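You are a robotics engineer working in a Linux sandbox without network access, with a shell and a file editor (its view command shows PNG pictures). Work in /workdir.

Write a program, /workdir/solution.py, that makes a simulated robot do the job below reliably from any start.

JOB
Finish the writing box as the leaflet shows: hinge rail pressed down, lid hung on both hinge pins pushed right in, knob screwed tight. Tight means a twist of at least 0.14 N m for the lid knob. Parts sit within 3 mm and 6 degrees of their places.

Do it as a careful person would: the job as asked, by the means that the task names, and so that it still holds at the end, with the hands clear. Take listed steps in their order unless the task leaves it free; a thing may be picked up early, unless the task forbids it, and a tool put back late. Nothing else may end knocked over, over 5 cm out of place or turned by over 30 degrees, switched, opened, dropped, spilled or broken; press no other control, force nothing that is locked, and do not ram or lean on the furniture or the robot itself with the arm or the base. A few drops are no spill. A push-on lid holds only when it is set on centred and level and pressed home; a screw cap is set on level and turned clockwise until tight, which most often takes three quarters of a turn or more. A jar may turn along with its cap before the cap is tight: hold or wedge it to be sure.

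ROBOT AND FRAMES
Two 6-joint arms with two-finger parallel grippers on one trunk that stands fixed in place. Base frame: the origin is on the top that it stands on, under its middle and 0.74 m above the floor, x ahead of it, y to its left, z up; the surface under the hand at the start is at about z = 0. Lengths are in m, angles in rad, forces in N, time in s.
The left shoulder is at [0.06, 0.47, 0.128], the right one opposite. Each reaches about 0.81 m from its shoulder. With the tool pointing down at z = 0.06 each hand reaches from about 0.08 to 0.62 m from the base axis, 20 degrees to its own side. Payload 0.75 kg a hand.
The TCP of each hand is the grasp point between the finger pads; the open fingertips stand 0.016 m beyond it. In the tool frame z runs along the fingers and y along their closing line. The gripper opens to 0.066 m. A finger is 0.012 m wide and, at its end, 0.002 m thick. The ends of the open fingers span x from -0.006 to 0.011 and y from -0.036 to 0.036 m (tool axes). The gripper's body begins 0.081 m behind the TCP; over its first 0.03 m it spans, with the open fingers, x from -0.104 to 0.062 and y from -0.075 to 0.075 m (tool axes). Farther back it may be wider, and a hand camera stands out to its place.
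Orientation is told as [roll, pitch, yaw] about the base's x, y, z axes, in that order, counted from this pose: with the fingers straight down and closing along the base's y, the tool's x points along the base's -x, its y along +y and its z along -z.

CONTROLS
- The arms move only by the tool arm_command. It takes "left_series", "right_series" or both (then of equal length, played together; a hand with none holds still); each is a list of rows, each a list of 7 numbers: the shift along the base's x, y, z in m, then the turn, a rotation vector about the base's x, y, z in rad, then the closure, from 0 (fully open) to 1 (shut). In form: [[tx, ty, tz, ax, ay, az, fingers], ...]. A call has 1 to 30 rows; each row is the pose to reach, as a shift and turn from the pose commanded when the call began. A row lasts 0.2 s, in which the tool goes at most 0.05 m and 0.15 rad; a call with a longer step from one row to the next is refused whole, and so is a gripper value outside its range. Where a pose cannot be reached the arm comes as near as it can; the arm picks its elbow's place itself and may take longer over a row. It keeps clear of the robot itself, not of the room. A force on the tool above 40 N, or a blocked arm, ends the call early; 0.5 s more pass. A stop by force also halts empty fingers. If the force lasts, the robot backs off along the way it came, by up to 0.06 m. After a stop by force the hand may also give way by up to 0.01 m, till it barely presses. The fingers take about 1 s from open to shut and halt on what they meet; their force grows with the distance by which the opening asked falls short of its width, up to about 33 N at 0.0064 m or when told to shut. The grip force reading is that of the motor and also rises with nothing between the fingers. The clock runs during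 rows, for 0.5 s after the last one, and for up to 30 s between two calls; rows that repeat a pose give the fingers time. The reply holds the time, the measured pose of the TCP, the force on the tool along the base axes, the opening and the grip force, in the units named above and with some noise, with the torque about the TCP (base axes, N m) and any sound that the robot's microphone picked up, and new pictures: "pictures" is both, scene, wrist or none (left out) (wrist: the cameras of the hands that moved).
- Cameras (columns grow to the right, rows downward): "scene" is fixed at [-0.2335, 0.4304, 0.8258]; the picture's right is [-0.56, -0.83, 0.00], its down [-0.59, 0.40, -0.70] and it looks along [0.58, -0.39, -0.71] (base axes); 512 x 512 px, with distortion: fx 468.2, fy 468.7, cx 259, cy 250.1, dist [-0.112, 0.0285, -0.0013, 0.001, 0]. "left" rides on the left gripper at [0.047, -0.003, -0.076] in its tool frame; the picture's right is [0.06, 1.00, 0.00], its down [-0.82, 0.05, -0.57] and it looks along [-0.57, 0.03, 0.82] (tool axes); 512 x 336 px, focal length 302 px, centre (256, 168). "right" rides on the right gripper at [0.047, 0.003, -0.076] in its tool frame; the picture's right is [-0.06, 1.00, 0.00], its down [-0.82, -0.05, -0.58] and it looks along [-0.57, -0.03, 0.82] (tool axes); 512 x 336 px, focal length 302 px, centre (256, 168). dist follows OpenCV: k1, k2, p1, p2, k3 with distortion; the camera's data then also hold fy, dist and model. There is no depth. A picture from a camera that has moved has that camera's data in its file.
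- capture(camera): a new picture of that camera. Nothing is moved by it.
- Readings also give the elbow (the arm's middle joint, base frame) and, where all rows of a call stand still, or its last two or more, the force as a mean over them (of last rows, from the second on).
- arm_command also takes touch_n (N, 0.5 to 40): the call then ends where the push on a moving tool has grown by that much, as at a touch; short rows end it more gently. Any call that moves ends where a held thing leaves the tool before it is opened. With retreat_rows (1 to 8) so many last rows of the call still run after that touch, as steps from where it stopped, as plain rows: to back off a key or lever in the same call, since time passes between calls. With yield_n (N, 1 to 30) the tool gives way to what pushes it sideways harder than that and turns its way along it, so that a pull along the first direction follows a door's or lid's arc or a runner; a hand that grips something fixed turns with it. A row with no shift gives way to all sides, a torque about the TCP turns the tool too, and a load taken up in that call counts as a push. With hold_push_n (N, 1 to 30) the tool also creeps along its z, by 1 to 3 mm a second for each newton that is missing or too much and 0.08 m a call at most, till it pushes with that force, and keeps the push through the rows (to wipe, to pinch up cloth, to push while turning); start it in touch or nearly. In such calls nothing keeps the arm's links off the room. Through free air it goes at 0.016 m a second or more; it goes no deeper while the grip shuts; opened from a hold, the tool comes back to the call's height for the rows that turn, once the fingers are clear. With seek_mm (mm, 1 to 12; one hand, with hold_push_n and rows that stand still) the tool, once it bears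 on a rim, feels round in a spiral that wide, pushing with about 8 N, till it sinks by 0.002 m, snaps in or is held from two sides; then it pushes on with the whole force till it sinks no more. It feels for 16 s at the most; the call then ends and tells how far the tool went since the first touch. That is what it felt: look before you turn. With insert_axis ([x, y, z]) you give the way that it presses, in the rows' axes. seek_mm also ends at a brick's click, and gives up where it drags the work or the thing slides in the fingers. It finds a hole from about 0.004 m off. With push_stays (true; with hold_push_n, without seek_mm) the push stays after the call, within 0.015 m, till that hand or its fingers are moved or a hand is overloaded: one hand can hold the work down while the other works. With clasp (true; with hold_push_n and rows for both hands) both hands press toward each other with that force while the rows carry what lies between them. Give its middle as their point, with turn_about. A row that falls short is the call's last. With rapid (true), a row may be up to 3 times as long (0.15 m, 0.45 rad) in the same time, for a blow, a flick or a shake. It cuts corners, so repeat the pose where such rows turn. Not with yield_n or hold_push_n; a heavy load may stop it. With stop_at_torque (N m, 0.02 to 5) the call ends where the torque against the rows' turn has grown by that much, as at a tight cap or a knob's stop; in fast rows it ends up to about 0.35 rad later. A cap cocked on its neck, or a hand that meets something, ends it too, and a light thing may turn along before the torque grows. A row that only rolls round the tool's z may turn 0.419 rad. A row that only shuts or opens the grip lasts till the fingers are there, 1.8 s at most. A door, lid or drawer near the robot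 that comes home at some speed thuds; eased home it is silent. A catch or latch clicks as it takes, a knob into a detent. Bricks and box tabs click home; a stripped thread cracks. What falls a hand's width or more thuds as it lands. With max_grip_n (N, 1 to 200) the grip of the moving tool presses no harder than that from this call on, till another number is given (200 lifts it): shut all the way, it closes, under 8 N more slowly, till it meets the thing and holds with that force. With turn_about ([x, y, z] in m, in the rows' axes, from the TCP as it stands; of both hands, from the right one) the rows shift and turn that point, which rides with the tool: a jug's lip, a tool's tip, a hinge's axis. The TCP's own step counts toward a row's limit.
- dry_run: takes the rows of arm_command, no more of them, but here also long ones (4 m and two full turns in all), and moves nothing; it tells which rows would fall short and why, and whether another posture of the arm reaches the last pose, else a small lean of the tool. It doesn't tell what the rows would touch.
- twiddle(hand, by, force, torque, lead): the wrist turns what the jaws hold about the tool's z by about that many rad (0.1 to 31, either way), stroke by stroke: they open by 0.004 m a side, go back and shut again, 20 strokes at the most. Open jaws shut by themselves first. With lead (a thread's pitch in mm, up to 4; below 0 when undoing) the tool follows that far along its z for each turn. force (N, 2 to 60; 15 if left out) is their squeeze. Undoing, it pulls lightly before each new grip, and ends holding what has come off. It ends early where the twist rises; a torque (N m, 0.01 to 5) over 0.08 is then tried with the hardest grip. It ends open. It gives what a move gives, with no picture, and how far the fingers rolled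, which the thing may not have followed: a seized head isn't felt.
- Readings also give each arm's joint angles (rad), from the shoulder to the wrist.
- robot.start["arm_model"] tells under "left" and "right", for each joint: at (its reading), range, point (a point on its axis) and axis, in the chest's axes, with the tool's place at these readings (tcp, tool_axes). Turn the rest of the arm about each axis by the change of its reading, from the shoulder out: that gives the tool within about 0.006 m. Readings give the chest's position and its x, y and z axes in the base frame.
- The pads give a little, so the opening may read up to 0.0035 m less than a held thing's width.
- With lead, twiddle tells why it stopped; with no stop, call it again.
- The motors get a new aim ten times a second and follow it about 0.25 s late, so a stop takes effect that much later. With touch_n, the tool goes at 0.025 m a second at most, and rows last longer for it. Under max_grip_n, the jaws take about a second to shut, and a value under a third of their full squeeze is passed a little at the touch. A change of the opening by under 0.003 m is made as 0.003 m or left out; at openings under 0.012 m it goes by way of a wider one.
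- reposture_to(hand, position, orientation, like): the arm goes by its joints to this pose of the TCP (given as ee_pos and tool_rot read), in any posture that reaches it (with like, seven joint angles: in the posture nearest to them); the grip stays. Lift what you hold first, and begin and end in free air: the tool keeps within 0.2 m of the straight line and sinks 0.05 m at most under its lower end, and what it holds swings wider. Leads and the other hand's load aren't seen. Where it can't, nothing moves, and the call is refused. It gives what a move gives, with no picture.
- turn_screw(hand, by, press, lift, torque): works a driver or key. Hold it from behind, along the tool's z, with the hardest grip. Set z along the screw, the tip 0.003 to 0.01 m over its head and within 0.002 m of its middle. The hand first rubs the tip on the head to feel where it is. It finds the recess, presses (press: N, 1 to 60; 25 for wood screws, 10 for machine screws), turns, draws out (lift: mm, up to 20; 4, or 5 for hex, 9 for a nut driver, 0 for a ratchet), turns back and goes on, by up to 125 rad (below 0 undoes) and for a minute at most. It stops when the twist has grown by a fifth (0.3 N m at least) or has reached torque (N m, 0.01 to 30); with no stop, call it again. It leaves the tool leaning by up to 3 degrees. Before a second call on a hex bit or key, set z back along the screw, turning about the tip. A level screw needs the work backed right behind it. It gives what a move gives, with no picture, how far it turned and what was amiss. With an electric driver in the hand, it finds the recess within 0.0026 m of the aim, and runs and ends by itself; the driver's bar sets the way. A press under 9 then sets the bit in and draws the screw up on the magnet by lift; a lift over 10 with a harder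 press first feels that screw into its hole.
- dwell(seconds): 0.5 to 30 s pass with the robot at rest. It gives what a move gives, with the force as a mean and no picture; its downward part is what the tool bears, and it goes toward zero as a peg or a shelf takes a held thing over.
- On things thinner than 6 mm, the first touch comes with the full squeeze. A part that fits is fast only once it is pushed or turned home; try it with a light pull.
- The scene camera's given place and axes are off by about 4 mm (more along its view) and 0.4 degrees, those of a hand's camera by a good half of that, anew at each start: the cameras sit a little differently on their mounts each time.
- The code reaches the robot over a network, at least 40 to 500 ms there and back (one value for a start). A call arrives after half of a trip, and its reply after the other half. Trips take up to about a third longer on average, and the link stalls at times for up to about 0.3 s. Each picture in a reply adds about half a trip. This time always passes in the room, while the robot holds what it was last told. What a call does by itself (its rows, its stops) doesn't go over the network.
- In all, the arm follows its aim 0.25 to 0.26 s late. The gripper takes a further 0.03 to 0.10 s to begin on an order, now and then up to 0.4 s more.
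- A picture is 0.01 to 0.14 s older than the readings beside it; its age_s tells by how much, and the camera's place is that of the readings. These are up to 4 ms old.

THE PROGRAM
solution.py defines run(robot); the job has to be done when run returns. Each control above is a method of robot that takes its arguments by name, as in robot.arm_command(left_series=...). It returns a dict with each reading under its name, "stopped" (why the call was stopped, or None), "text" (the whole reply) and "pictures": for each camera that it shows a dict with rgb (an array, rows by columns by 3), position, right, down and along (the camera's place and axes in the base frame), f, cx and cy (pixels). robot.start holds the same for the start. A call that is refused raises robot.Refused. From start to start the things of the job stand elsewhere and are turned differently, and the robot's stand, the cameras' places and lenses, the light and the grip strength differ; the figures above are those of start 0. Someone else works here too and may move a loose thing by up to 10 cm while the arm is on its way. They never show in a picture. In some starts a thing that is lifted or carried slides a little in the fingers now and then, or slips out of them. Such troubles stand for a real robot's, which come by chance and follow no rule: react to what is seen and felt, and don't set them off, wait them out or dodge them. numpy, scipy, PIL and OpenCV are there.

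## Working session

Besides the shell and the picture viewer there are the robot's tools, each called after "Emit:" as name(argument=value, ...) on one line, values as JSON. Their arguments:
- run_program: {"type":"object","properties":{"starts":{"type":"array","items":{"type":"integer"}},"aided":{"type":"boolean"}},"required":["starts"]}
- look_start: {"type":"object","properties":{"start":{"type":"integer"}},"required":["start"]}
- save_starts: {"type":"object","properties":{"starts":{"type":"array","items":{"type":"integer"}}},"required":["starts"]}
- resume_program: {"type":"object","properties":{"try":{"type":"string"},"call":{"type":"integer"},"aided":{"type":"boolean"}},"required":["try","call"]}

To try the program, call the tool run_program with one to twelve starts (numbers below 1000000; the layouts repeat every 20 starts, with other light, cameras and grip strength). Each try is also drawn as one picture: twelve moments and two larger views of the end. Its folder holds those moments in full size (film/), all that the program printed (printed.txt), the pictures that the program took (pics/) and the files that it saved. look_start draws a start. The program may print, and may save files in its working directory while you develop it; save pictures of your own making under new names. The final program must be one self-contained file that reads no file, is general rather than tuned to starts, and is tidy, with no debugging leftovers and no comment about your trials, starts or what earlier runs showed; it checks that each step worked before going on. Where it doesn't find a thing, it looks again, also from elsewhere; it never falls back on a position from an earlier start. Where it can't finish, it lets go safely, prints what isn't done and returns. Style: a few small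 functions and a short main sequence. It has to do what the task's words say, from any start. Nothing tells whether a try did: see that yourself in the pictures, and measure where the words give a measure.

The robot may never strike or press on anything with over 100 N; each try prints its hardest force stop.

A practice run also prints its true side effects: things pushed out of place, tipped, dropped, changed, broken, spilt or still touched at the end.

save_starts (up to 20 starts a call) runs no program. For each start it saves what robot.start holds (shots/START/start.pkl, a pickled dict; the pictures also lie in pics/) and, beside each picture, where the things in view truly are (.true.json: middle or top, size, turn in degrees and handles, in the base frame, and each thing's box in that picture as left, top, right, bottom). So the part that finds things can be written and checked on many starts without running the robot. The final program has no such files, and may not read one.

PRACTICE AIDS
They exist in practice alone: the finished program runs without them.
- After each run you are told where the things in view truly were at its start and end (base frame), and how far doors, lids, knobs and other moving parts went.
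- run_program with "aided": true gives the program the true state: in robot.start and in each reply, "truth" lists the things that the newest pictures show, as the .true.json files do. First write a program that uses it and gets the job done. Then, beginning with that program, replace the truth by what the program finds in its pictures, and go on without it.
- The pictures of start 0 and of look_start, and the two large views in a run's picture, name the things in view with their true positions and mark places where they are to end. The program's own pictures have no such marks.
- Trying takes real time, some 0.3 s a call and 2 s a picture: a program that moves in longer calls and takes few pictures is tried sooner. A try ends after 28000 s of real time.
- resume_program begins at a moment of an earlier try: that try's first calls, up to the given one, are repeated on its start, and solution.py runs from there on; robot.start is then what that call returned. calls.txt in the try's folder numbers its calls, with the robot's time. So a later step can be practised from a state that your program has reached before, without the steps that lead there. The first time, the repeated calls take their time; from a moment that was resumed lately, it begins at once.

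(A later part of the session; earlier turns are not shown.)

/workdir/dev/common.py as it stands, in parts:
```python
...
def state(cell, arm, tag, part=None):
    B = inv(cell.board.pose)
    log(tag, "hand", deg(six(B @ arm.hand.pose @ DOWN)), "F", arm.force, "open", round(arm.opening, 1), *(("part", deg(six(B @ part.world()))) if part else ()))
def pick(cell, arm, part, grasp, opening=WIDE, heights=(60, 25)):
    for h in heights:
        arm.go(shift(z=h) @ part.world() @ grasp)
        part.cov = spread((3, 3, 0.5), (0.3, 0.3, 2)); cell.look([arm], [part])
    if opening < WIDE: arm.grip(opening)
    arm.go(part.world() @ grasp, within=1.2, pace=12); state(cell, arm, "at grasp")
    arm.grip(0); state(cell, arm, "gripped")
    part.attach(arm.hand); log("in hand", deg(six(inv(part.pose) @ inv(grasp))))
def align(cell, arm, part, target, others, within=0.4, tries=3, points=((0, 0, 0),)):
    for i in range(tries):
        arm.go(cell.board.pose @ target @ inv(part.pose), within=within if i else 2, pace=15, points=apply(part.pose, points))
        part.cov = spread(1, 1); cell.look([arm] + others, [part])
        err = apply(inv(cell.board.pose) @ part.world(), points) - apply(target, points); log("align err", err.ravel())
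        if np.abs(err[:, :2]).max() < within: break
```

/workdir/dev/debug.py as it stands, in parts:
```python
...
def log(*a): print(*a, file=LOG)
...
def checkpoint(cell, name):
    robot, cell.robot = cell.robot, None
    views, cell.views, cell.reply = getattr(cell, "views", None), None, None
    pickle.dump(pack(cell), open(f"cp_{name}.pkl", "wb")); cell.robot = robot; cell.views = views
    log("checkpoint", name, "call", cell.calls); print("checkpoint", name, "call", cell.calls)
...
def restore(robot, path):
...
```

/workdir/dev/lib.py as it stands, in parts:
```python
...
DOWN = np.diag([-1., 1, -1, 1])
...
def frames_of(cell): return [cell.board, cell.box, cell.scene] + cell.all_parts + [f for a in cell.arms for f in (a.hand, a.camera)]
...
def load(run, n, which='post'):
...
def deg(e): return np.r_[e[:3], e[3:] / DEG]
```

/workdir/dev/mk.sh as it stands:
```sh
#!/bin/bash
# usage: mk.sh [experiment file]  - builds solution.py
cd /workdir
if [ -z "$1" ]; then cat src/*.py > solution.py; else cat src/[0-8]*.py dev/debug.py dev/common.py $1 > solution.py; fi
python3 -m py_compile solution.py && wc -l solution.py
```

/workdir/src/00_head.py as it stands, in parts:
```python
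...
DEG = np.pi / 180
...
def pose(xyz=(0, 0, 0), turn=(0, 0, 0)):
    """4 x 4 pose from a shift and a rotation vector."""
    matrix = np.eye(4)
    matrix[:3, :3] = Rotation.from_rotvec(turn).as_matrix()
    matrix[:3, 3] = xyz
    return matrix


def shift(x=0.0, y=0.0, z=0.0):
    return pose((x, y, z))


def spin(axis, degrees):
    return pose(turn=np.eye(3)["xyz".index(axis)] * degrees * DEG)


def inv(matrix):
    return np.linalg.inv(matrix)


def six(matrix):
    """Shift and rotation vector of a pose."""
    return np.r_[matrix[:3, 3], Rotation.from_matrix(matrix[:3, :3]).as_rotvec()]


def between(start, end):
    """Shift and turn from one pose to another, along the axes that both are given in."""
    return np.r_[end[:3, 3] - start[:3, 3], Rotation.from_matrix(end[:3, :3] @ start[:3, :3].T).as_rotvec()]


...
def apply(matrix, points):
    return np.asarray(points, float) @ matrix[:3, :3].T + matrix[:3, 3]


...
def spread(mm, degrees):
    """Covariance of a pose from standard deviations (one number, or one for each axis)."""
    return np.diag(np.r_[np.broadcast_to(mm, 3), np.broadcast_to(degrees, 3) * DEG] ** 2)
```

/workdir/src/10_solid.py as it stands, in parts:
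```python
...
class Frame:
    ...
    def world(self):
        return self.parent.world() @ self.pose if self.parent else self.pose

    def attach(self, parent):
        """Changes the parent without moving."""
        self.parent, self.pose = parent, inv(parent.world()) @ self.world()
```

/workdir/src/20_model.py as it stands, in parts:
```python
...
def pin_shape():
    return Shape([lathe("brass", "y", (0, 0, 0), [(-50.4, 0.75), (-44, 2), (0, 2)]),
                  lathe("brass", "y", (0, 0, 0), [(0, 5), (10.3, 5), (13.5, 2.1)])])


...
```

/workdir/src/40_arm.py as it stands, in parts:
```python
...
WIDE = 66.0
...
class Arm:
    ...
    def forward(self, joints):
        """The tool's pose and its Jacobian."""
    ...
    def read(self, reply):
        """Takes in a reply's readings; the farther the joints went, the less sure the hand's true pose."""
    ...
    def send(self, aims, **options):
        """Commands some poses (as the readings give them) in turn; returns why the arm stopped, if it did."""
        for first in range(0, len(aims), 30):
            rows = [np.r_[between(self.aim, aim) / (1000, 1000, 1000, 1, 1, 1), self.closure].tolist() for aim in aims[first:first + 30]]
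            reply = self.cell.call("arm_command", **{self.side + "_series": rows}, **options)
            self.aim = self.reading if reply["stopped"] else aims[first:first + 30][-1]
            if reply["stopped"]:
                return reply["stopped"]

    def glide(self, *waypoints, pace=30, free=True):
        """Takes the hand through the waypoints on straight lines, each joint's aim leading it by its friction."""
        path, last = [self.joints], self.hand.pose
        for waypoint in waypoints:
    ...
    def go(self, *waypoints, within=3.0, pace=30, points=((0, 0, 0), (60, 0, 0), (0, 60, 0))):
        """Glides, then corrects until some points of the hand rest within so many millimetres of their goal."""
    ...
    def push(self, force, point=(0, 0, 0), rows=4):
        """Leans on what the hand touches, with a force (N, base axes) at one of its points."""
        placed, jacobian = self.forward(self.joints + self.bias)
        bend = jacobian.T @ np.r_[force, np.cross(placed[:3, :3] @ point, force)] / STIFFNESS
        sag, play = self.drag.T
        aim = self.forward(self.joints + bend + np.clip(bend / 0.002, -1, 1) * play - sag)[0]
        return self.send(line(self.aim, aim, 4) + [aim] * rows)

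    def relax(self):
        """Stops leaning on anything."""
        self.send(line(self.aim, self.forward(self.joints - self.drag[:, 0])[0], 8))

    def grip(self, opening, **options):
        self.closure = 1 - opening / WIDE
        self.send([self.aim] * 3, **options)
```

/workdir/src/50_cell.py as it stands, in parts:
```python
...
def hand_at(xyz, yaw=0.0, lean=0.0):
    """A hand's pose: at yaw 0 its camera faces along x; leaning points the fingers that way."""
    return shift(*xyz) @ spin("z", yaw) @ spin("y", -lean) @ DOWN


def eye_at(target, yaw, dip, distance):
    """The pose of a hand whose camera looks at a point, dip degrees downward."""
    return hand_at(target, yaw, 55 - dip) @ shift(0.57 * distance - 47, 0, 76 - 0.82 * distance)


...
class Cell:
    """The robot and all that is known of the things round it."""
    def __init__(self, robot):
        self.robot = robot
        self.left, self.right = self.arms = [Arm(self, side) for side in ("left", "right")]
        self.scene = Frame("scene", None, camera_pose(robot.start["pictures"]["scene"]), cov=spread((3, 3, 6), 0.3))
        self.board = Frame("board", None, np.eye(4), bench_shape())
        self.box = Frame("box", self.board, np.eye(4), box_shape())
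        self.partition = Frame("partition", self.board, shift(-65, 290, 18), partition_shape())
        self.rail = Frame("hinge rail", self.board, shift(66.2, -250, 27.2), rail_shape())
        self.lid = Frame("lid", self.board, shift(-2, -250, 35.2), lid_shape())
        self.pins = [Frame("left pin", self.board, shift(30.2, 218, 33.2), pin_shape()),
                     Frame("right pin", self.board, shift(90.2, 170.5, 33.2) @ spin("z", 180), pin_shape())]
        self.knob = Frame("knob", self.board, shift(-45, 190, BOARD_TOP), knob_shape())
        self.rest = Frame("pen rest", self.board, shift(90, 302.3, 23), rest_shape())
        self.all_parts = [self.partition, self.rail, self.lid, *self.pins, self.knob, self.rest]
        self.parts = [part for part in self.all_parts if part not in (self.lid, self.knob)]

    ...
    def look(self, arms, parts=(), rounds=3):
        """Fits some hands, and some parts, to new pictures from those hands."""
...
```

View /workdir/pics/o.png

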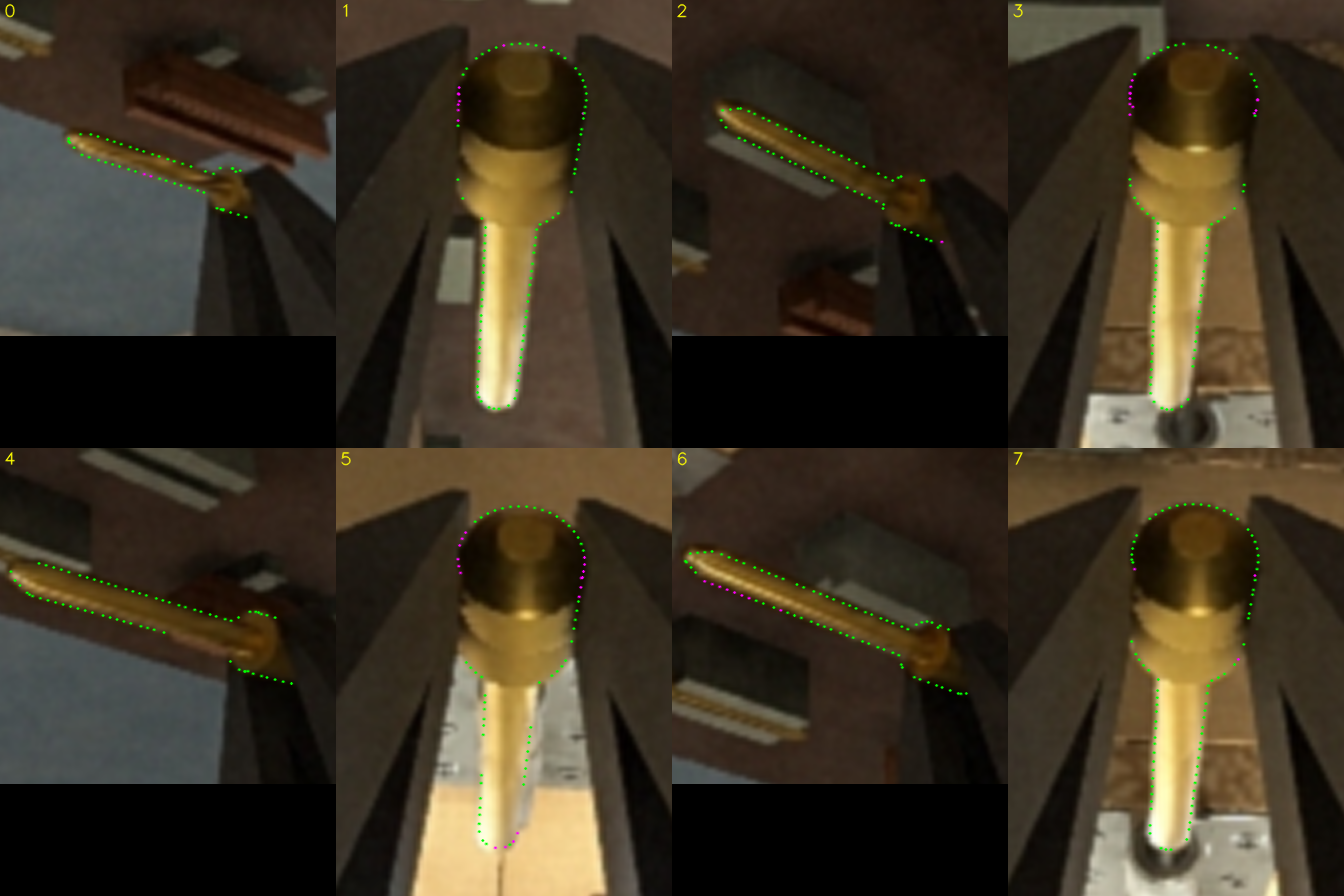

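```bash
cd /workdir; python3 - <<'E'
s=open('src/20_model.py').read()
s=s.replace('[(-50.4, 0.75), (-44, 2), (0, 2)]','[(-49.2, 0.5), (-44.4, 2.3), (0, 2.3)]').replace('[(0, 5), (10.3, 5), (13.5, 2.1)])])','[(0, 4.9), (11.4, 4.9), (14.6, 2.1)])], 0.7)')
open('src/20_model.py','w').write(s)
s=open('src/50_cell.py').read()
s=s.replace('shift(30.2, 218, 33.2)','shift(30.4, 216.4, 33.3)').replace('shift(90.2, 170.5, 33.2)','shift(90.2, 171.6, 33.3)')
open('src/50_cell.py','w').write(s)
E
cat > dev/e6.py <<'E'
PAD = shift(-2.5, 0, -10)
def run(robot):
    cell = restore(robot, "/workdir/runs/017_start1/cp_l_done.pkl"); B = cell.board.pose; L, R = cell.arms; P = cell.pins[0]
    P.pose = shift(30.4, 216.4, 33.3); cell.pins[1].pose = shift(90.2, 171.6, 33.3) @ spin("z", 180)
    R.go(B @ eye_at((-22, 115, 80), 45, 33, 190), pace=45); cell.look([R])
    pick(cell, L, P, hand_at((0, 7.5, 0), -90, 28) @ PAD, 26)
    L.glide(shift(z=60) @ L.hand.pose, pace=15); state(cell, L, "lifted")
    seat = shift(-21.8, 94.7, 79.5); ends = ((0, -49, 0), (0, -20, 0))
    align(cell, L, P, shift(0, 70, 0) @ seat, [R], 2, 1, ends)
    align(cell, L, P, shift(0, 52, 0) @ seat, [R], 0.6, 4, ends)
    checkpoint(cell, "pin")
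    for y in (45, 41, 37, 33, 29, 25, 21, 17, 13, 10, 7, 4, 2, 0, -2):
        T = B @ shift(0, y, 0) @ seat @ inv(P.pose)
        L.glide(T, pace=3, free=False); state(cell, L, f"y {y}", P)
        if L.hand.pose[1, 3] - T[1, 3] > 3: break
    P.cov = spread(1, 2); cell.look([L, R], [P])
    checkpoint(cell, "pin2")
    for f in (4, 8):
        L.push((0, -f, 0), (2.5, 0, 10)); state(cell, L, "push", P)
        P.cov = spread(1, 2); cell.look([L, R], [P])
    L.relax(); state(cell, L, "relax", P)
E
dev/mk.sh dev/e6.py
```

```text
842 solution.py
```

Emit:
resume_program(try="017_start1", call=152, aided=true)

```text
start 1: the program ran to its end; ended at 338 s after 41 calls; force stops 0; side effects: hb pin0 is still touched; picture: runs/020_start1/film.png
truly, at the start (base frame, m): box partition middle [0.255, 0.3, 0.039], turned -90.0 degrees; box lid middle [0.274, -0.24, 0.037], turned -90.0 degrees; pen rest middle [0.41, 0.312, 0.031], turned -90.0 degrees; hinge pin middle [0.35, 0.209, 0.033], turned 0.0 degrees; hinge pin middle [0.41, 0.199, 0.033], turned 180.0 degrees; hinge rail middle [0.402, -0.24, 0.037], turned -90.0 degrees; lid knob middle [0.273, 0.261, 0.027], turned -175.0 degrees
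truly, at the end (base frame, m): box lid middle [0.253, 0.009, 0.067], turned -90.0 degrees; pen rest middle [0.41, 0.312, 0.031], turned -90.0 degrees; hinge pin middle [0.298, 0.094, 0.08], turned -2.0 degrees; hinge pin middle [0.41, 0.199, 0.033], turned 180.0 degrees; hinge rail middle [0.314, 0.009, 0.075], turned -90.0 degrees; lid knob middle [0.273, 0.261, 0.027], turned -175.0 degrees; plywood writing box middle [0.275, 0.009, 0.044], turned -90.0 degrees; hinged box board middle [0.32, 0.01, 0.018], turned -90.0 degrees; writing box leaflet middle [0.608, -0.032, 0.133], turned -90.0 degrees
checkpoint pin call 173
checkpoint pin2 call 186
```

```bash
cd /workdir; grep -v "left moved\|right moved" runs/020_start1/log.txt | cut -c1-220
```

```text
look 31 call 154 t 0.8
look 32 call 156 t 1.1
    left pin moved [ 0.24  0.61  0.4  -0.39 -0.    0.19] sd [0.08 0.41 0.45 0.25 0.3  0.18] at [ 30.64 217.01  33.7   -0.39  -0.     0.19]
look 33 call 158 t 0.8
    left pin moved [ 0.02 -0.43 -0.04 -0.15 -0.   -0.22] sd [0.06 0.35 0.36 0.22 0.3  0.14] at [ 30.67 216.58  33.67  -0.54  -0.    -0.04]
at grasp hand [ 29.68 226.84  43.3  -22.38 -22.47 -88.24] F [ 0.4 -0.2  0.4] open 25.8
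gripped hand [ 29.68 226.93  43.3  -22.41 -22.46 -88.35] F [ 0.16 -0.46 -0.14] open 8.6
in hand [-1.04  0.27 -0.26 -0.05 -0.12 -0.33]
lifted hand [ 29.44 228.02 101.68 -22.47 -22.13 -88.16] F [ 0.2  0.2 -1.1] open 8.6
look 34 call 166 t 2.0
    left pin moved [-0.94 -0.21 -0.46 -0.31  0.02  0.02] sd [0.06 0.23 0.15 0.22 0.99 0.15] at [-24.4  165.29  79.16  -0.23   0.12  -0.13]
align err [-2.71  0.59 -0.14 -2.65  0.59 -0.26]
look 35 call 169 t 1.7
    left pin moved [-0.02 -0.11 -0.11 -0.1   0.01 -0.03] sd [0.06 0.22 0.15 0.22 0.99 0.15] at [-21.59 147.76  79.14  -0.27   0.19  -0.24]
align err [ 0.01  1.07 -0.13  0.13  1.07 -0.26]
look 36 call 173 t 1.8
    left pin moved [-0.01  0.06  0.04  0.11  0.04 -0.05] sd [0.06 0.24 0.17 0.24 0.99 0.16] at [-21.93 146.95  79.62   0.1   -0.08  -0.17]
align err [-0.28  0.25  0.03 -0.19  0.25  0.08]
checkpoint pin call 173
y 45 hand [-21.78 151.1   89.75 -21.67 -21.98 -88.34] F [0.4 0.  0.2] open 8.6 part [-21.7  140.61  79.44  -0.07  -0.06   0.06]
y 41 hand [-22.11 147.37  88.94 -21.44 -21.84 -88.09] F [-0.7  1.4 -0.7] open 8.6 part [-21.98 136.92  78.59   0.15  -0.05   0.34]
y 37 hand [-22.51 142.14  89.13 -21.81 -21.64 -88.  ] F [-0.2  0.7 -1. ] open 8.6 part [-22.45 131.67  78.8    0.04   0.32   0.32]
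y 33 hand [-22.32 138.93  89.33 -21.76 -21.71 -88.09] F [-0.3  1.6 -1.2] open 8.6 part [-22.26 128.46  79.     0.04   0.22   0.26]
y 29 hand [-22.14 135.41  88.82 -21.68 -21.61 -88.11] F [-2.2  1.7 -1.3] open 8.6 part [-22.08 124.96  78.47   0.15   0.23   0.26]
y 25 hand [-22.15 131.09  88.91 -21.7  -21.6  -88.16] F [-0.9  0.9 -0.5] open 8.6 part [-22.1  120.64  78.56   0.14   0.23   0.2 ]
y 21 hand [-21.35 127.1   88.71 -21.65 -21.86 -88.42] F [-0.1  0.3 -0.3] open 8.6 part [-21.29 116.63  78.38   0.03  -0.02  -0.02]
y 17 hand [-21.97 124.08  88.5  -21.44 -21.99 -88.37] F [-1.6  1.7 -0.5] open 8.6 part [-21.86 113.62  78.17   0.08  -0.21   0.09]
y 13 hand [-21.37 120.37  88.6  -21.66 -21.84 -88.21] F [-2.   1.7 -2.2] open 8.6 part [-21.29 109.9   78.27   0.02   0.05   0.18]
y 10 hand [-21.58 118.16  88.59 -21.69 -21.79 -87.95] F [-1.9  2.4 -3.5] open 8.6 part [-21.48 107.69  78.27   0.02   0.16   0.41]
y 7 hand [-20.38 117.37  88.59 -21.61 -21.82 -88.32] F [-3.8  6.6 -0.7] open 8.6 part [-20.31 106.91  78.25   0.07   0.     0.09]
look 37 call 186 t 2.5
    left pin moved [-0.06 -0.12  0.2  -1.34 -0.03 -0.36] sd [0.08 0.28 0.16 1.23 1.97 0.47] at [-21.03 107.02  78.74  -1.21  -0.05  -0.2 ]
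checkpoint pin2 call 186
push hand [-21.44 116.49  89.39 -21.71 -21.9  -88.46] F [ 0.49  2.29 -1.95] open 8.6 part [-21.46 105.89  79.28  -1.38  -0.05  -0.43]
look 38 call 189 t 2.6
    left pin moved [ 0.04  0.3  -0.06  0.3   0.15  0.57] sd [0.08 0.24 0.16 0.89 1.96 0.51] at [-21.15 106.07  79.31  -1.07   0.     0.19]
push hand [-22.67 113.59  90.6  -22.25 -22.3  -88.07] F [-0.35  3.57 -3.39] open 8.6 part [-22.63 103.17  80.54  -1.69   0.27   0.41]
look 39 call 192 t 2.4
    left pin moved [-0.02  0.11 -0.01  1.09  0.22 -0.32] sd [0.09 0.23 0.15 0.98 1.96 0.64] at [-22.24 103.37  80.03  -0.78   0.48   0.15]
relax hand [-22.16 112.83  90.39 -22.36 -22.91 -88.23] F [ 0.7 -1.5 -1. ] open 8.6 part [-22.1  102.45  80.39  -1.06   0.13  -0.06]
```

```bash
cd /workdir; cat > dev/e8.py <<'E'
def tips(xyz, yaw, lean):
    """lowest corner of the finger tips at the height of xyz, their middle over it"""
    return shift(z=5 * abs(np.sin(lean * DEG))) @ hand_at(xyz, yaw, lean) @ shift(-3.1, 0, -15.6)
def run(robot):
    cell = restore(robot, "/workdir/runs/020_start1/cp_pin2.pkl"); B = cell.board.pose; L, R = cell.arms; P = cell.pins[0]
    L.relax(); L.grip(26); P.attach(cell.board); L.go(shift(0, 20, 50) @ L.hand.pose); L.grip(WIDE)
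    P = cell.pins[1]
    R.go(B @ eye_at((-22, 0, 80), 60, 35, 200), pace=45); cell.look([R])
    pick(cell, L, P, tips((0, 7, -4.6), 90, 15), 26)
    L.glide(shift(z=80) @ L.hand.pose, pace=15); state(cell, L, "lifted")
    lay = shift(-21.8, -12, 78.9) @ spin("z", 180) @ spin("x", 3.3); ends = ((0, -49, 0), (0, 6, 0))
    align(cell, L, P, shift(z=30) @ lay, [R], 2, 1, ends)
    align(cell, L, P, shift(z=4) @ lay, [R], 0.6, 2, ends)
    L.glide(B @ shift(z=-0.7) @ lay @ inv(P.pose), pace=3, free=False); state(cell, L, "down", P)
    L.grip(24); P.attach(cell.board); L.go(shift(z=50) @ L.hand.pose, pace=15); L.grip(WIDE)
    P.cov = spread(2, 3); cell.look([L, R], [P])
    checkpoint(cell, "laid")
    L.go(B @ eye_at((-22, -115, 80), -45, 33, 190) if 0 else B @ eye_at((-22, -20, 80), -60, 35, 240), pace=45); cell.look([L])
    level = P.world() @ spin("x", -3.3)
    pick(cell, R, P, spin("x", -3.3) @ tips((0, 6, -4.6), -90, 22), 26)
    R.glide(shift(z=30) @ R.hand.pose, pace=15); state(cell, R, "lifted")
    seat = shift(-21.8, -94.7, 79.5) @ spin("z", 180); ends = ((0, -49, 0), (0, -20, 0))
    align(cell, R, P, shift(0, -70, 30) @ seat, [L], 2, 1, ends)
    checkpoint(cell, "held")
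    L.go(B @ eye_at((-22, -115, 80), -55, 33, 210), pace=45); cell.look([L])
    align(cell, R, P, shift(0, -52, 0) @ seat, [L], 0.6, 4, ends)
    for y in (45, 37, 29, 21, 13, 8, 4):
        T = B @ shift(0, -y, 0) @ seat @ inv(P.pose)
        R.glide(T, pace=3, free=False); state(cell, R, f"y {y}", P)
        if T[1, 3] - R.hand.pose[1, 3] > 3: break
    R.relax(); R.grip(26); P.attach(cell.board); R.go(shift(0, -25, 10) @ R.hand.pose); R.grip(WIDE)
    P.cov = spread(2, 1); cell.look([L, R], [P])
    checkpoint(cell, "in")
E
dev/mk.sh dev/e8.py
```

```text
854 solution.py
```

Emit:
resume_program(try="020_start1", call=186, aided=true)

```text
start 1: the program crashed; ended at 461 s after 75 calls; force stops 1, the hardest at 40 N; side effects: none; picture: runs/021_start1/film.png
truly, at the start (base frame, m): box partition middle [0.255, 0.3, 0.039], turned -90.0 degrees; box lid middle [0.274, -0.24, 0.037], turned -90.0 degrees; pen rest middle [0.41, 0.312, 0.031], turned -90.0 degrees; hinge pin middle [0.35, 0.209, 0.033], turned 0.0 degrees; hinge pin middle [0.41, 0.199, 0.033], turned 180.0 degrees; hinge rail middle [0.402, -0.24, 0.037], turned -90.0 degrees; lid knob middle [0.273, 0.261, 0.027], turned -175.0 degrees
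truly, at the end (base frame, m): box partition middle [0.274, 0.041, 0.042], turned -90.0 degrees; box lid middle [0.247, 0.015, 0.067], turned -95.0 degrees; pen rest middle [0.41, 0.312, 0.031], turned -90.0 degrees; hinge pin middle [0.299, 0.101, 0.08], turned -2.0 degrees; hinge pin middle [0.3, 0.016, 0.078], turned -168.0 degrees; hinge rail middle [0.314, 0.01, 0.075], turned -90.0 degrees; plywood writing box middle [0.275, 0.011, 0.044], turned -90.0 degrees; hinged box board middle [0.32, 0.01, 0.018], turned -90.0 degrees; writing box leaflet middle [0.608, -0.032, 0.133], turned -90.0 degrees
checkpoint laid call 260
Traceback (most recent call last):
  File "solution.py", line 839, in run
    L.go(B @ eye_at((-22, -115, 80), -45, 33, 190) if 0 else B @ eye_at((-22, -20, 80), -60, 35, 240), pace=45); cell.look([L])
    ~~~~^^^^^^^^^^^^^^^^^^^^^^^^^^^^^^^^^^^^^^^^^^^^^^^^^^^^^^^^^^^^^^^^^^^^^^^^^^^^^^^^^^^^^^^^^^^^^^^^^^^^^^^
  File "solution.py", line 589, in go
    self.glide(*waypoints, pace=pace)
    ~~~~~~~~~~^^^^^^^^^^^^^^^^^^^^^^^
  File "solution.py", line 573, in glide
    raise Trouble(f"the {self.side} arm stopped: {stopped}")
<run_path>.Trouble: the left arm stopped: stopped in row 4 (left hand): the force on the tool passed its limit at 40 N (the readings are from after the stop); the commanded pose is now the measured one
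```

```bash
cd /workdir; grep -v "left moved\|right moved\|^look" runs/021_start1/log.txt | cut -c1-220
```

```text
    right pin moved [-0.41 -0.81 -0.05 -0.   -0.    0.48] sd [0.17 0.33 0.49 0.3  0.3  1.03] at [  90.61  172.41   33.25   -0.      0.   -179.52]
    right pin moved [-0.05  1.14 -0.03 -0.03  0.   -0.13] sd [0.06 0.38 0.46 0.3  0.3  0.21] at [  90.67  171.27   33.22   -0.      0.05 -179.65]
at grasp hand [ 90.82 164.27  45.82 -11.73 -11.93 -89.18] F [ 1.9  0.3 -0.4] open 25.6
gripped hand [ 90.62 164.36  46.11 -11.83 -11.84 -89.25] F [-0.84  0.41 -0.33] open 8.6
in hand [ 0.08  0.97  0.32  0.12 -0.02 -0.17]
lifted hand [ 92.   163.83 127.2  -11.56 -11.93 -89.09] F [ 1.8 -0.8 -0.4] open 8.6
   text call 210 left hand out of reach, approached as far as the arm can: row 6 (row 6: the arm would meet the other arm; short by 0.007 m and 0.017 rad)
   text call 211 left hand out of reach, approached as far as the arm can: row 2 (row 2: the arm would meet the other arm; short by 0.007 m and 0.035 rad)
   text call 212 left hand out of reach, approached as far as the arm can: row 2 (row 2: the arm would meet the other arm; short by 0.005 m and 0.017 rad)
   text call 213 left hand out of reach, approached as far as the arm can: row 2 (row 2: the arm would meet the other arm; short by 0.006 m and 0.017 rad)
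   text call 214 left hand out of reach, approached as far as the arm can: row 2 (row 2: the arm would meet the other arm; short by 0.006 m and 0.017 rad)
   text call 215 left hand out of reach, approached as far as the arm can: row 2 (row 2: the arm would meet the other arm; short by 0.004 m and 0.017 rad)
   text call 216 left hand out of reach, approached as far as the arm can: row 2 (row 2: the arm would meet the other arm; short by 0.004 m and 0.017 rad)
   text call 217 left hand out of reach, approached as far as the arm can: row 1 (row 1: the arm would meet the other arm; short by 0.004 m and 0.017 rad)
   text call 218 left hand out of reach, approached as far as the arm can: row 1 (row 1: the arm would meet the other arm; short by 0.008 m and 0.017 rad)
   text call 219 left hand out of reach, approached as far as the arm can: row 1 (row 1: the arm would meet the other arm; short by 0.008 m and 0.035 rad)
   text call 220 left hand out of reach, approached as far as the arm can: row 1 (row 1: the arm would meet the other arm; short by 0.009 m and 0.035 rad)
   text call 221 left hand out of reach, approached as far as the arm can: row 1 (row 1: the arm would meet the other arm; short by 0.009 m and 0.035 rad)
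    right pin moved [ 0.2  -0.09  0.3  -1.53 -0.06  0.66] sd [0.06 0.15 0.14 0.32 1.   0.21] at [ -17.37  -11.17  105.43   -0.28   -3.64 -178.71]
align err [ 3.36  0.86 -2.65  4.56  0.83 -3.57]
    right pin moved [-0.1  -0.22  0.74 -1.03  0.13 -0.91] sd [0.06 0.15 0.2  0.86 1.   0.2 ] at [-21.83 -13.63  82.48  -0.2    3.88 178.71]
align err [ 1.05 -1.61  0.28 -0.16 -1.63 -0.5 ]
    right pin moved [ 0.06  0.04  0.26 -0.98  0.12 -0.2 ] sd [0.05 0.17 0.2  0.88 0.99 0.19] at [-22.4  -13.34  85.81  -0.64   4.3  179.54]
align err [-0.24 -1.32  3.39 -0.64 -1.34  2.85]
down hand [-19.52 -17.5   91.75 -17.42 -17.17 -88.21] F [ 0.4 -0.9  0.6] open 8.6 part [ -19.72  -11.82   79.38   -0.08   -5.36 -179.66]
    right pin moved [ 0.25 -2.16 -0.07  0.33 -0.42 -3.45] sd [0.1  0.19 0.24 0.8  2.97 0.52] at [-22.53 -10.88  79.19   0.58   5.77 176.3 ]
checkpoint laid call 260
   STOP call 261 stopped in row 4 (left hand): the force on the tool passed its limit at 40 N (the readings are from after the stop); the commanded pose is now the measured one
   text call 261 stops so far: 1, the hardest at 40 N
   text call 261 stopped in row 4 (left hand): the force on the tool passed its limit at 40 N (the readings are from after the stop); the commanded pose is now the measured one
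```

View /workdir/runs/021_start1/film.png

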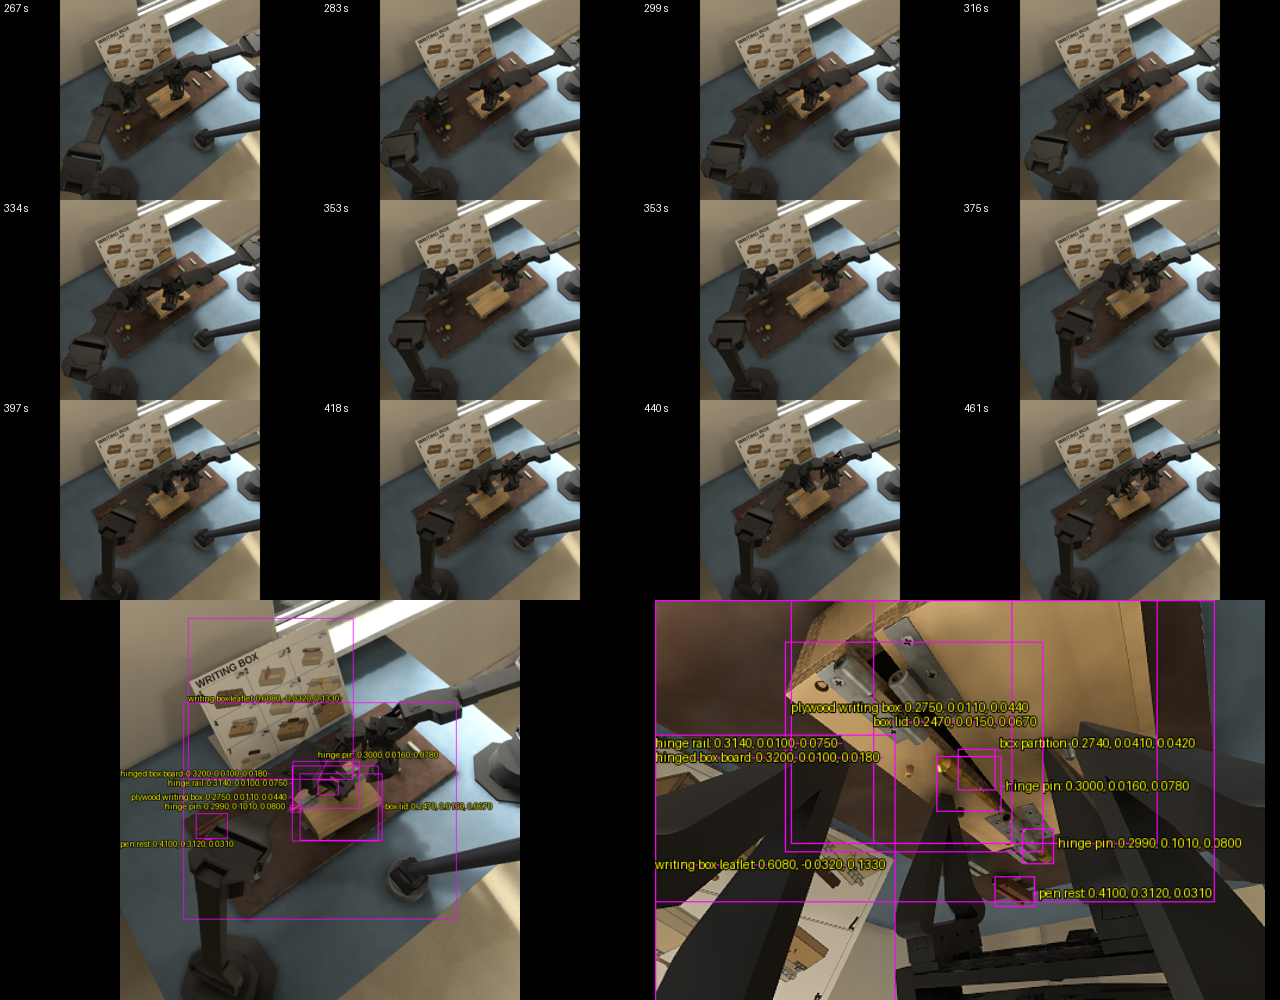

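```bash
cd /workdir; cat >> dev/lib.py <<'E'
def load_cp(path):
    d = pickle.load(open(path, "rb"))
    class F: start = d["start"]
    cell = Cell(F); fr = frames_of(cell)
    for a, v in zip(cell.arms, d["arms"]): vars(a).update(v)
    for f, (p, c, parent) in zip(fr, d["frames"]): f.pose, f.cov, f.parent = p, c, None if parent is None else fr[parent]
    cell.parts = [fr[i] for i in d["parts"]]
    return cell
E
cat > dev/t11.py <<'E'
exec(open('/workdir/dev/lib.py').read())
cell=load_cp('runs/021_start1/cp_laid.pkl'); L=cell.left; B=cell.board.pose
print('drag',L.drag.T*1000,'bias',L.bias*1000,'joints',L.joints)
print('aim-reading',deg(between(L.reading,L.aim)))
def send(aims,**k):
    for a in aims: print(deg(six(inv(B)@a@DOWN)))
L.send=send
print(deg(six(inv(B)@L.hand.pose@DOWN)))
L.glide(B @ eye_at((-22, -20, 80), -60, 35, 240), pace=45,free=False)
print(deg(six(inv(B)@cell.right.hand.pose@DOWN)))
E
python3 dev/t11.py; grep -A3 "^look" runs/021_start1/log.txt | grep "left moved" | cut -c1-120
```

```text
drag [[-41.99  89.72  47.05  29.9  -45.25 -20.63]
 [ 10.01  18.31   7.78   3.44   2.03   7.02]] bias [-10.55  -1.09   0.59  17.94 -16.92   2.87] joints [ 1.04  0.43  1.33  0.21  1.1  -0.62]
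aim-reading [-16.38  -6.68  65.32  -4.47  -4.03  -1.91]
[-22.58 -17.06 136.2  -17.41 -16.05 -88.77]
[-49.22 -21.13 201.79 -16.97 -21.52 -92.48]
[-62.93   6.11 205.56 -15.78 -22.18 -84.94]
[-76.45  33.59 209.4  -14.56 -22.77 -77.31]
[-89.8   61.27 213.32 -13.33 -23.28 -69.62]
[-103.26   89.82  217.    -11.97  -23.51  -61.89]
[-103.26   89.82  217.    -11.97  -23.51  -61.89]
[-103.26   89.82  217.    -11.97  -23.51  -61.89]
[-98.75  87.84 212.64 -11.62 -23.08 -61.73]
[-61.94 -74.08 162.98  12.84 -21.07  59.44]
    left moved [ 0.47 -1.3  -0.52 -0.19 -0.21 -0.05] sd [0.1  0.14 0.16 0.06 0.03 0.03] board:279/352 box:140/184 hinge 
    left moved [ 0.01 -0.09 -0.14  0.04 -0.07 -0.03] sd [0.06 0.06 0.09 0.05 0.02 0.02] board:297/343 box:139/168 hinge 
    left moved [-0.1   0.95  1.15 -0.15  0.07  0.05] sd [0.08 0.06 0.08 0.04 0.03 0.05] board:89/93 hinge rail:90/93 rig
    left moved [-0.1  -0.34 -0.12 -0.01  0.03  0.09] sd [0.06 0.04 0.06 0.05 0.03 0.05] board:63/74 hinge rail:115/132 r
    left moved [0.2  0.42 0.01 0.07 0.06 0.03] sd [0.06 0.04 0.07 0.04 0.03 0.05] board:65/75 hinge rail:120/137 right p
    left moved [ 0.41  0.61  0.25 -0.02  0.07 -0.11] sd [0.08 0.07 0.13 0.03 0.03 0.04] board:350/383 hinge rail:160/182
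```

View /workdir/runs/021_start1/film/11_461s.png

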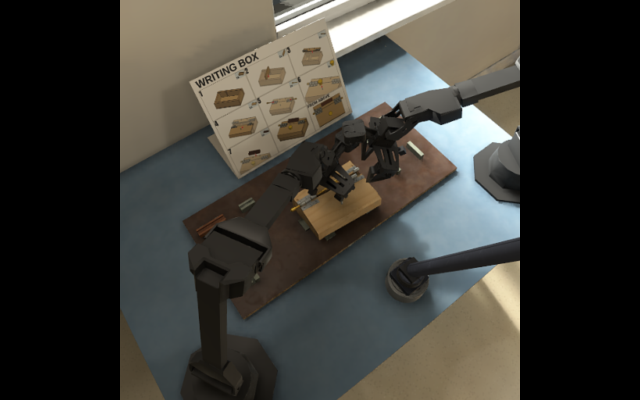

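```bash
cd /workdir; python3 - <<'E'
s=open('src/40_arm.py').read()
s=s.replace('''                return reply["stopped"]
''','''                return reply["stopped"]
            if "out of reach" in reply["text"]:
                self.aim = self.forward(self.joints - self.drag[:, 0])[0]
                return "out of reach"
''')
open('src/40_arm.py','w').write(s)
s=open('dev/e8.py').read()
s=s.replace("eye_at((-22, 0, 80), 60, 35, 200)","eye_at((-22, 0, 80), 55, 25, 290)").replace("B @ eye_at((-22, -115, 80), -45, 33, 190) if 0 else B @ eye_at((-22, -20, 80), -60, 35, 240)","B @ eye_at((-22, 0, 80), -55, 25, 290)")
s=s.replace("eye_at((-22, -115, 80), -55, 33, 210)","eye_at((-22, -115, 80), -55, 28, 230)")
open('dev/e8.py','w').write(s)
E
dev/mk.sh dev/e8.py
```

```text
857 solution.py
```

Emit:
resume_program(try="020_start1", call=186, aided=true)

```text
start 1: the program ran to its end; ended at 486 s after 87 calls; force stops 0; side effects: none; picture: runs/022_start1/film.png
truly, at the start (base frame, m): box partition middle [0.255, 0.3, 0.039], turned -90.0 degrees; box lid middle [0.274, -0.24, 0.037], turned -90.0 degrees; pen rest middle [0.41, 0.312, 0.031], turned -90.0 degrees; hinge pin middle [0.35, 0.209, 0.033], turned 0.0 degrees; hinge pin middle [0.41, 0.199, 0.033], turned 180.0 degrees; hinge rail middle [0.402, -0.24, 0.037], turned -90.0 degrees; lid knob middle [0.273, 0.261, 0.027], turned -175.0 degrees
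truly, at the end (base frame, m): box lid middle [0.254, 0.01, 0.067], turned -90.0 degrees; pen rest middle [0.41, 0.312, 0.031], turned -90.0 degrees; hinge pin middle [0.299, 0.1, 0.079], turned 5.0 degrees; hinge pin middle [0.299, -0.072, 0.079], turned 178.0 degrees; hinge rail middle [0.315, 0.01, 0.075], turned -90.0 degrees; lid knob middle [0.273, 0.261, 0.027], turned -175.0 degrees; plywood writing box middle [0.275, 0.01, 0.044], turned -90.0 degrees; hinged box board middle [0.32, 0.01, 0.018], turned -90.0 degrees; writing box leaflet middle [0.608, -0.032, 0.133], turned -90.0 degrees
checkpoint laid call 227
checkpoint held call 245
checkpoint in call 273
```

```bash
cd /workdir; grep -v "left moved\|right moved\|^look" runs/022_start1/log.txt | cut -c1-220
```

```text
    right pin moved [-0.09 -0.59 -0.08 -0.01 -0.    0.97] sd [0.2  0.36 0.49 0.3  0.3  1.18] at [  90.29  172.19   33.22   -0.01    0.01 -179.03]
    right pin moved [-0.28  0.99  0.05 -0.02 -0.   -0.74] sd [0.06 0.39 0.45 0.3  0.3  0.22] at [  90.59  171.21   33.27   -0.01    0.05 -179.78]
at grasp hand [ 91.08 166.01  45.95 -11.72 -11.76 -89.  ] F [ 1.1 -0.9  0.3] open 25.6
gripped hand [ 90.78 165.61  46.15 -11.73 -11.76 -89.  ] F [ 1.38 -0.86  0.  ] open 8.6
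in hand [-0.13 -0.36  0.31  0.01 -0.03  0.22]
lifted hand [ 91.94 165.3  127.16 -11.51 -11.89 -88.95] F [ 2.2 -2.5  0.7] open 8.6
    right pin moved [ 0.04  0.15  0.43 -0.23 -0.11  0.34] sd [0.07 0.23 0.2  0.4  1.   0.21] at [ -21.33  -11.51  110.38   -0.27   -5.25 -179.39]
align err [0.01 0.49 1.43 0.52 0.5  1.48]
    right pin moved [-0.06 -0.12  0.2  -0.68 -0.01 -0.43] sd [0.06 0.22 0.21 0.53 1.   0.21] at [-21.34 -10.44  83.3    0.35   4.02 179.7 ]
align err [0.67 1.6  1.02 0.43 1.56 0.32]
    right pin moved [-0.01 -0.1   0.19 -0.77  0.05  0.12] sd [0.06 0.21 0.19 0.49 0.99 0.19] at [-22.21 -11.81  83.17  -0.02   4.02 179.91]
align err [-0.37  0.22  0.9  -0.42  0.18  0.19]
down hand [-21.89 -16.01  91.47 -15.67 -15.85 -88.64] F [ 0.1  1.3 -0.1] open 8.6 part [ -22.01  -11.44   78.96    0.04   -5.35 -179.75]
    right pin moved [ 0.06 -0.73  0.05 -1.54 -0.26  2.76] sd [0.1  0.23 0.25 0.87 2.98 0.65] at [ -21.65  -10.5    79.06   -0.23   -2.81 -177.07]
checkpoint laid call 227
    right pin moved [ 4.19 -0.75  0.07 -0.02 -0.   -1.85] sd [0.1  0.4  0.49 0.3  0.3  0.28] at [ -25.87   -9.95   79.13   -0.19   -2.81 -178.92]
    right pin moved [-0.28 -0.93 -0.06  0.08 -0.    0.13] sd [0.11 0.46 0.44 0.25 0.3  0.24] at [ -25.61   -9.02   79.03   -0.19   -2.92 -178.79]
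at grasp hand [-24.5  -17.78  91.66  18.68 -18.23  89.64] F [ 2.1  3.1 -0.3] open 26.0
gripped hand [-25.47 -17.34  91.7   18.94 -18.22  89.59] F [2.01 3.32 0.49] open 8.5
in hand [ 0.06 -1.01  0.06 -0.21 -0.1  -0.13]
lifted hand [-25.62 -17.92 120.01  18.99 -18.2   89.53] F [ 2.4  3.  -0.3] open 8.5
    right pin moved [ 0.15  1.02 -1.12  0.51  0.06  0.24] sd [0.08 0.4  0.31 0.34 1.   0.18] at [ -19.22 -167.36  106.68   -0.3    -1.51 -179.61]
align err [ 2.26 -2.67 -3.65  2.45 -2.67 -3.16]
checkpoint held call 245
    right pin moved [-0.1   0.44  0.5  -0.23 -0.02 -0.35] sd [0.09 0.28 0.21 0.25 1.   0.2 ] at [ -21.16 -147.57   80.68   -0.04   -0.3   179.65]
align err [ 0.94 -0.87  1.34  0.76 -0.87  1.24]
    right pin moved [-0.03  0.71  0.08 -0.33 -0.03 -0.18] sd [0.07 0.29 0.22 0.25 1.   0.15] at [ -21.64 -147.18   79.88   -0.01   -0.45  179.59]
align err [ 0.51 -0.48  0.62  0.31 -0.48  0.48]
y 45 hand [ -20.67 -146.89   93.2    19.88  -20.03   88.08] F [ 1.5  0.8 -0.6] open 8.5 part [ -20.58 -140.33   80.28   -0.23   -0.02  179.54]
y 37 hand [ -20.9  -139.78   92.9    19.89  -19.97   88.2 ] F [1.3 1.3 0.5] open 8.5 part [ -20.82 -133.23   79.97   -0.2     0.04  179.66]
y 29 hand [ -20.46 -131.03   92.58   19.94  -20.01   88.08] F [ 0.5  0.9 -1. ] open 8.5 part [ -20.38 -124.47   79.65   -0.15   -0.06  179.55]
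y 21 hand [ -20.34 -123.04   92.18   20.05  -20.04   88.18] F [ 0.9  1.2 -0.4] open 8.5 part [ -20.27 -116.46   79.27   -0.11   -0.18  179.67]
y 13 hand [ -20.67 -115.95   92.37   20.    -19.99   88.08] F [ 1.5  0.8 -1.5] open 8.5 part [ -20.6  -109.38   79.45   -0.07   -0.1   179.56]
y 8 hand [ -20.63 -110.24   92.29   19.99  -19.95   88.09] F [ 1.1  0.  -0.4] open 8.5 part [ -20.56 -103.68   79.37   -0.05   -0.05  179.57]
y 4 hand [ -20.44 -106.03   92.2    19.86  -19.85   88.  ] F [ 1.1  0.1 -1. ] open 8.5 part [-20.36 -99.5   79.26  -0.04   0.18 179.47]
    right pin moved [1.65 0.77 0.09 0.25 0.01 0.19] sd [0.12 0.25 0.18 0.9  1.   0.8 ] at [-21.62 -99.77  79.52  -0.36   0.39 179.55]
checkpoint in call 273
```

```bash
cd /workdir; cat > dev/e9.py <<'E'
def run(robot):
    cell = restore(robot, "/workdir/runs/022_start1/cp_in.pkl"); B = cell.board.pose; L, R = cell.arms
    for part in (cell.partition, cell.rail, cell.lid, *cell.pins): part.attach(cell.box)
    def look(parts):
        cell.box.cov = spread((0.7, 0.7, 0.02), (0.01, 0.01, 0.4))
        for P in parts: P.cov = spread((0.3, 3, 0.3), 0.3)
        cell.look([L, R], [cell.box, *parts])
    cell.pins[0].pose = shift(-21.8, 107, 79.5)
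    cell.pins[1].pose = shift(-21.8, -99.7, 79.5) @ spin("z", 180)
    KNOCK = np.array([-5.5, 0, 5.3])
    def at(P, gap): return P.world() @ hand_at((0, 14.6 + gap, 0), -90, 22) @ shift(*-KNOCK)
    for arm, P in zip(cell.arms, cell.pins): arm.go(shift(z=25) @ at(P, 30))
    look(cell.pins)
    for arm, P in zip(cell.arms, cell.pins): arm.go(at(P, 8), within=1.5)
    look(cell.pins)
    for arm, P in zip(cell.arms, cell.pins):
        arm.grip(0); arm.go(at(P, 1.5), within=1, pace=5); state(cell, arm, "before")
    checkpoint(cell, "before")
    for f in (4, 4, 8, 8, 12, 12, 16, 20, 24, 28):
        for arm, k in zip(cell.arms, (-1, 1)):
            arm.push((0, k * f, 0), KNOCK); log(f, arm.side, "point", apply(inv(B) @ arm.hand.pose, KNOCK), "F", arm.force)
    for arm in cell.arms: arm.relax()
    for arm, k in zip(cell.arms, (1, -1)):
        arm.go(shift(0, 15 * k, 10) @ arm.hand.pose); arm.grip(WIDE)
    for P, k in zip(cell.pins, (1, -1)): P.pose[1, 3] = 94.7 * k
    look(cell.pins)
    checkpoint(cell, "pins_done")
E
dev/mk.sh dev/e9.py
```

```text
851 solution.py
```

Emit:
resume_program(try="022_start1", call=273, aided=true)

```text
start 1: the program ran to its end; ended at 577 s after 47 calls; force stops 0; side effects: none; picture: runs/023_start1/film.png
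truly, at the start (base frame, m): box partition middle [0.255, 0.3, 0.039], turned -90.0 degrees; box lid middle [0.274, -0.24, 0.037], turned -90.0 degrees; pen rest middle [0.41, 0.312, 0.031], turned -90.0 degrees; hinge pin middle [0.35, 0.209, 0.033], turned 0.0 degrees; hinge pin middle [0.41, 0.199, 0.033], turned 180.0 degrees; hinge rail middle [0.402, -0.24, 0.037], turned -90.0 degrees; lid knob middle [0.273, 0.261, 0.027], turned -175.0 degrees
truly, at the end (base frame, m): box lid middle [0.254, 0.017, 0.07], turned -90.0 degrees; pen rest middle [0.41, 0.312, 0.031], turned -90.0 degrees; hinge pin middle [0.299, 0.094, 0.085], turned -7.0 degrees; hinge pin middle [0.299, -0.06, 0.08], turned 173.0 degrees; hinge rail middle [0.315, 0.017, 0.078], turned -90.0 degrees; lid knob middle [0.273, 0.261, 0.027], turned -175.0 degrees; plywood writing box middle [0.275, 0.018, 0.047], turned -90.0 degrees; hinged box board middle [0.32, 0.01, 0.018], turned -90.0 degrees; writing box leaflet middle [0.608, -0.032, 0.133], turned -90.0 degrees
checkpoint before call 292
checkpoint pins_done call 320
```

```bash
cd /workdir; grep -v "left moved\|right moved\|^look" runs/023_start1/log.txt | cut -c1-220
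```

```text
    box moved [ 0.45 -0.24  0.02  0.    0.   -0.09] sd [0.06 0.1  0.02 0.01 0.01 0.03] at [ 0.45 -0.24  0.02  0.    0.   -0.09]
    left pin moved [ 0.34 -0.15 -0.23  0.   -0.01 -0.06] sd [0.09 0.44 0.24 0.3  0.3  0.28] at [-20.84 106.64  79.29   0.01  -0.    -0.16]
    right pin moved [-0.05 -5.01  0.03  0.01  0.   -0.03] sd [0.11 0.5  0.23 0.3  0.3  0.29] at [-21.46 -94.89  79.54   0.     0.   179.88]
    box moved [-0.01  0.08  0.02 -0.    0.    0.04] sd [0.05 0.09 0.02 0.01 0.01 0.03] at [ 0.44 -0.15  0.03  0.    0.01 -0.05]
    left pin moved [ 0.05  0.49  0.04  0.    0.01 -0.17] sd [0.08 0.5  0.25 0.3  0.3  0.26] at [-20.86 107.2   79.34   0.01   0.01  -0.29]
    right pin moved [-0.1  -0.97 -0.04  0.02  0.    0.  ] sd [0.09 0.45 0.23 0.3  0.3  0.29] at [-21.29 -93.85  79.53   0.01   0.05 179.92]
before hand [-20.7  129.43  82.71 -17.44 -17.35 -89.15] F [ 0.6 -0.7 -0.1] open 0.0
before hand [ -21.26 -116.99   82.54   17.16  -17.35   88.75] F [ 1.  -0.9 -0.4] open 0.0
checkpoint before call 292
4 left point [-21.84 117.12  82.54] F [-0.59  0.86 -1.  ]
4 right point [ -20.7  -109.1    80.45] F [-1.65 -5.9  -1.6 ]
4 left point [-22.75 111.19  86.9 ] F [-0.62  1.11 -0.62]
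4 right point [ -20.5  -109.09   80.79] F [-2.86 -7.99 -2.54]
8 left point [-22.12 110.49  87.93] F [-2.    8.7  -4.31]
8 right point [ -19.82 -109.49   81.12] F [-1.63 -9.5  -2.05]
8 left point [-21.92 110.39  88.33] F [-1.71  9.01 -5.27]
8 right point [ -19.7  -109.38   81.45] F [ -3.11 -11.36  -2.47]
12 left point [-21.19 109.99  88.87] F [-1.94 12.3  -4.08]
12 right point [ -18.34 -109.46   82.25] F [ -1.96 -13.57  -2.49]
12 left point [-20.25 110.    89.48] F [-1.13 12.5  -4.2 ]
12 right point [ -17.49 -109.41   82.8 ] F [ -2.35 -14.16  -3.37]
16 left point [-18.96 109.92  90.04] F [-0.83 15.16 -3.44]
16 right point [ -16.36 -109.63   83.51] F [ -2.03 -16.46  -2.86]
20 left point [-17.96 109.53  91.19] F [-1.16 18.07 -3.64]
20 right point [ -14.83 -109.68   84.72] F [ -1.36 -18.98  -3.61]
24 left point [-16.13 109.35  92.68] F [-0.26 21.04 -3.86]
24 right point [ -13.01 -109.86   85.86] F [ -2.96 -23.43  -4.3 ]
28 left point [-13.33 108.7   94.32] F [-0.11 24.2  -3.24]
28 right point [ -10.14 -110.54   87.59] F [ -1.9  -25.99  -3.34]
    box moved [-1.06  1.57  0.01  0.01  0.   -0.27] sd [0.08 0.09 0.02 0.01 0.01 0.04] at [-0.62  1.42  0.04  0.01  0.01 -0.32]
    left pin moved [-0.74 -0.49  0.36  0.02 -0.01  0.04] sd [0.11 0.41 0.23 0.3  0.3  0.29] at [-22.22  95.75  79.72   0.03   0.    -0.53]
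    right pin moved [-0.06  4.92 -0.09 -0.   -0.   -0.  ] sd [0.14 0.72 0.29 0.3  0.3  0.3 ] at [-22.76 -98.09  79.44   0.01   0.03 179.65]
checkpoint pins_done call 320
```

```bash
cd /workdir; ls runs/023_start1/*.jpg; python3 - <<'E'
import cv2,numpy as np,glob
fs=sorted(glob.glob('runs/023_start1/L*.jpg'))
cv2.imwrite('pics/o.png',cv2.resize(np.hstack([cv2.imread(f) for f in fs[1:3]]),None,fx=.7,fy=.7,interpolation=cv2.INTER_AREA))
E
```

```text
runs/023_start1/L053.jpg
runs/023_start1/L054.jpg
runs/023_start1/L055.jpg
```

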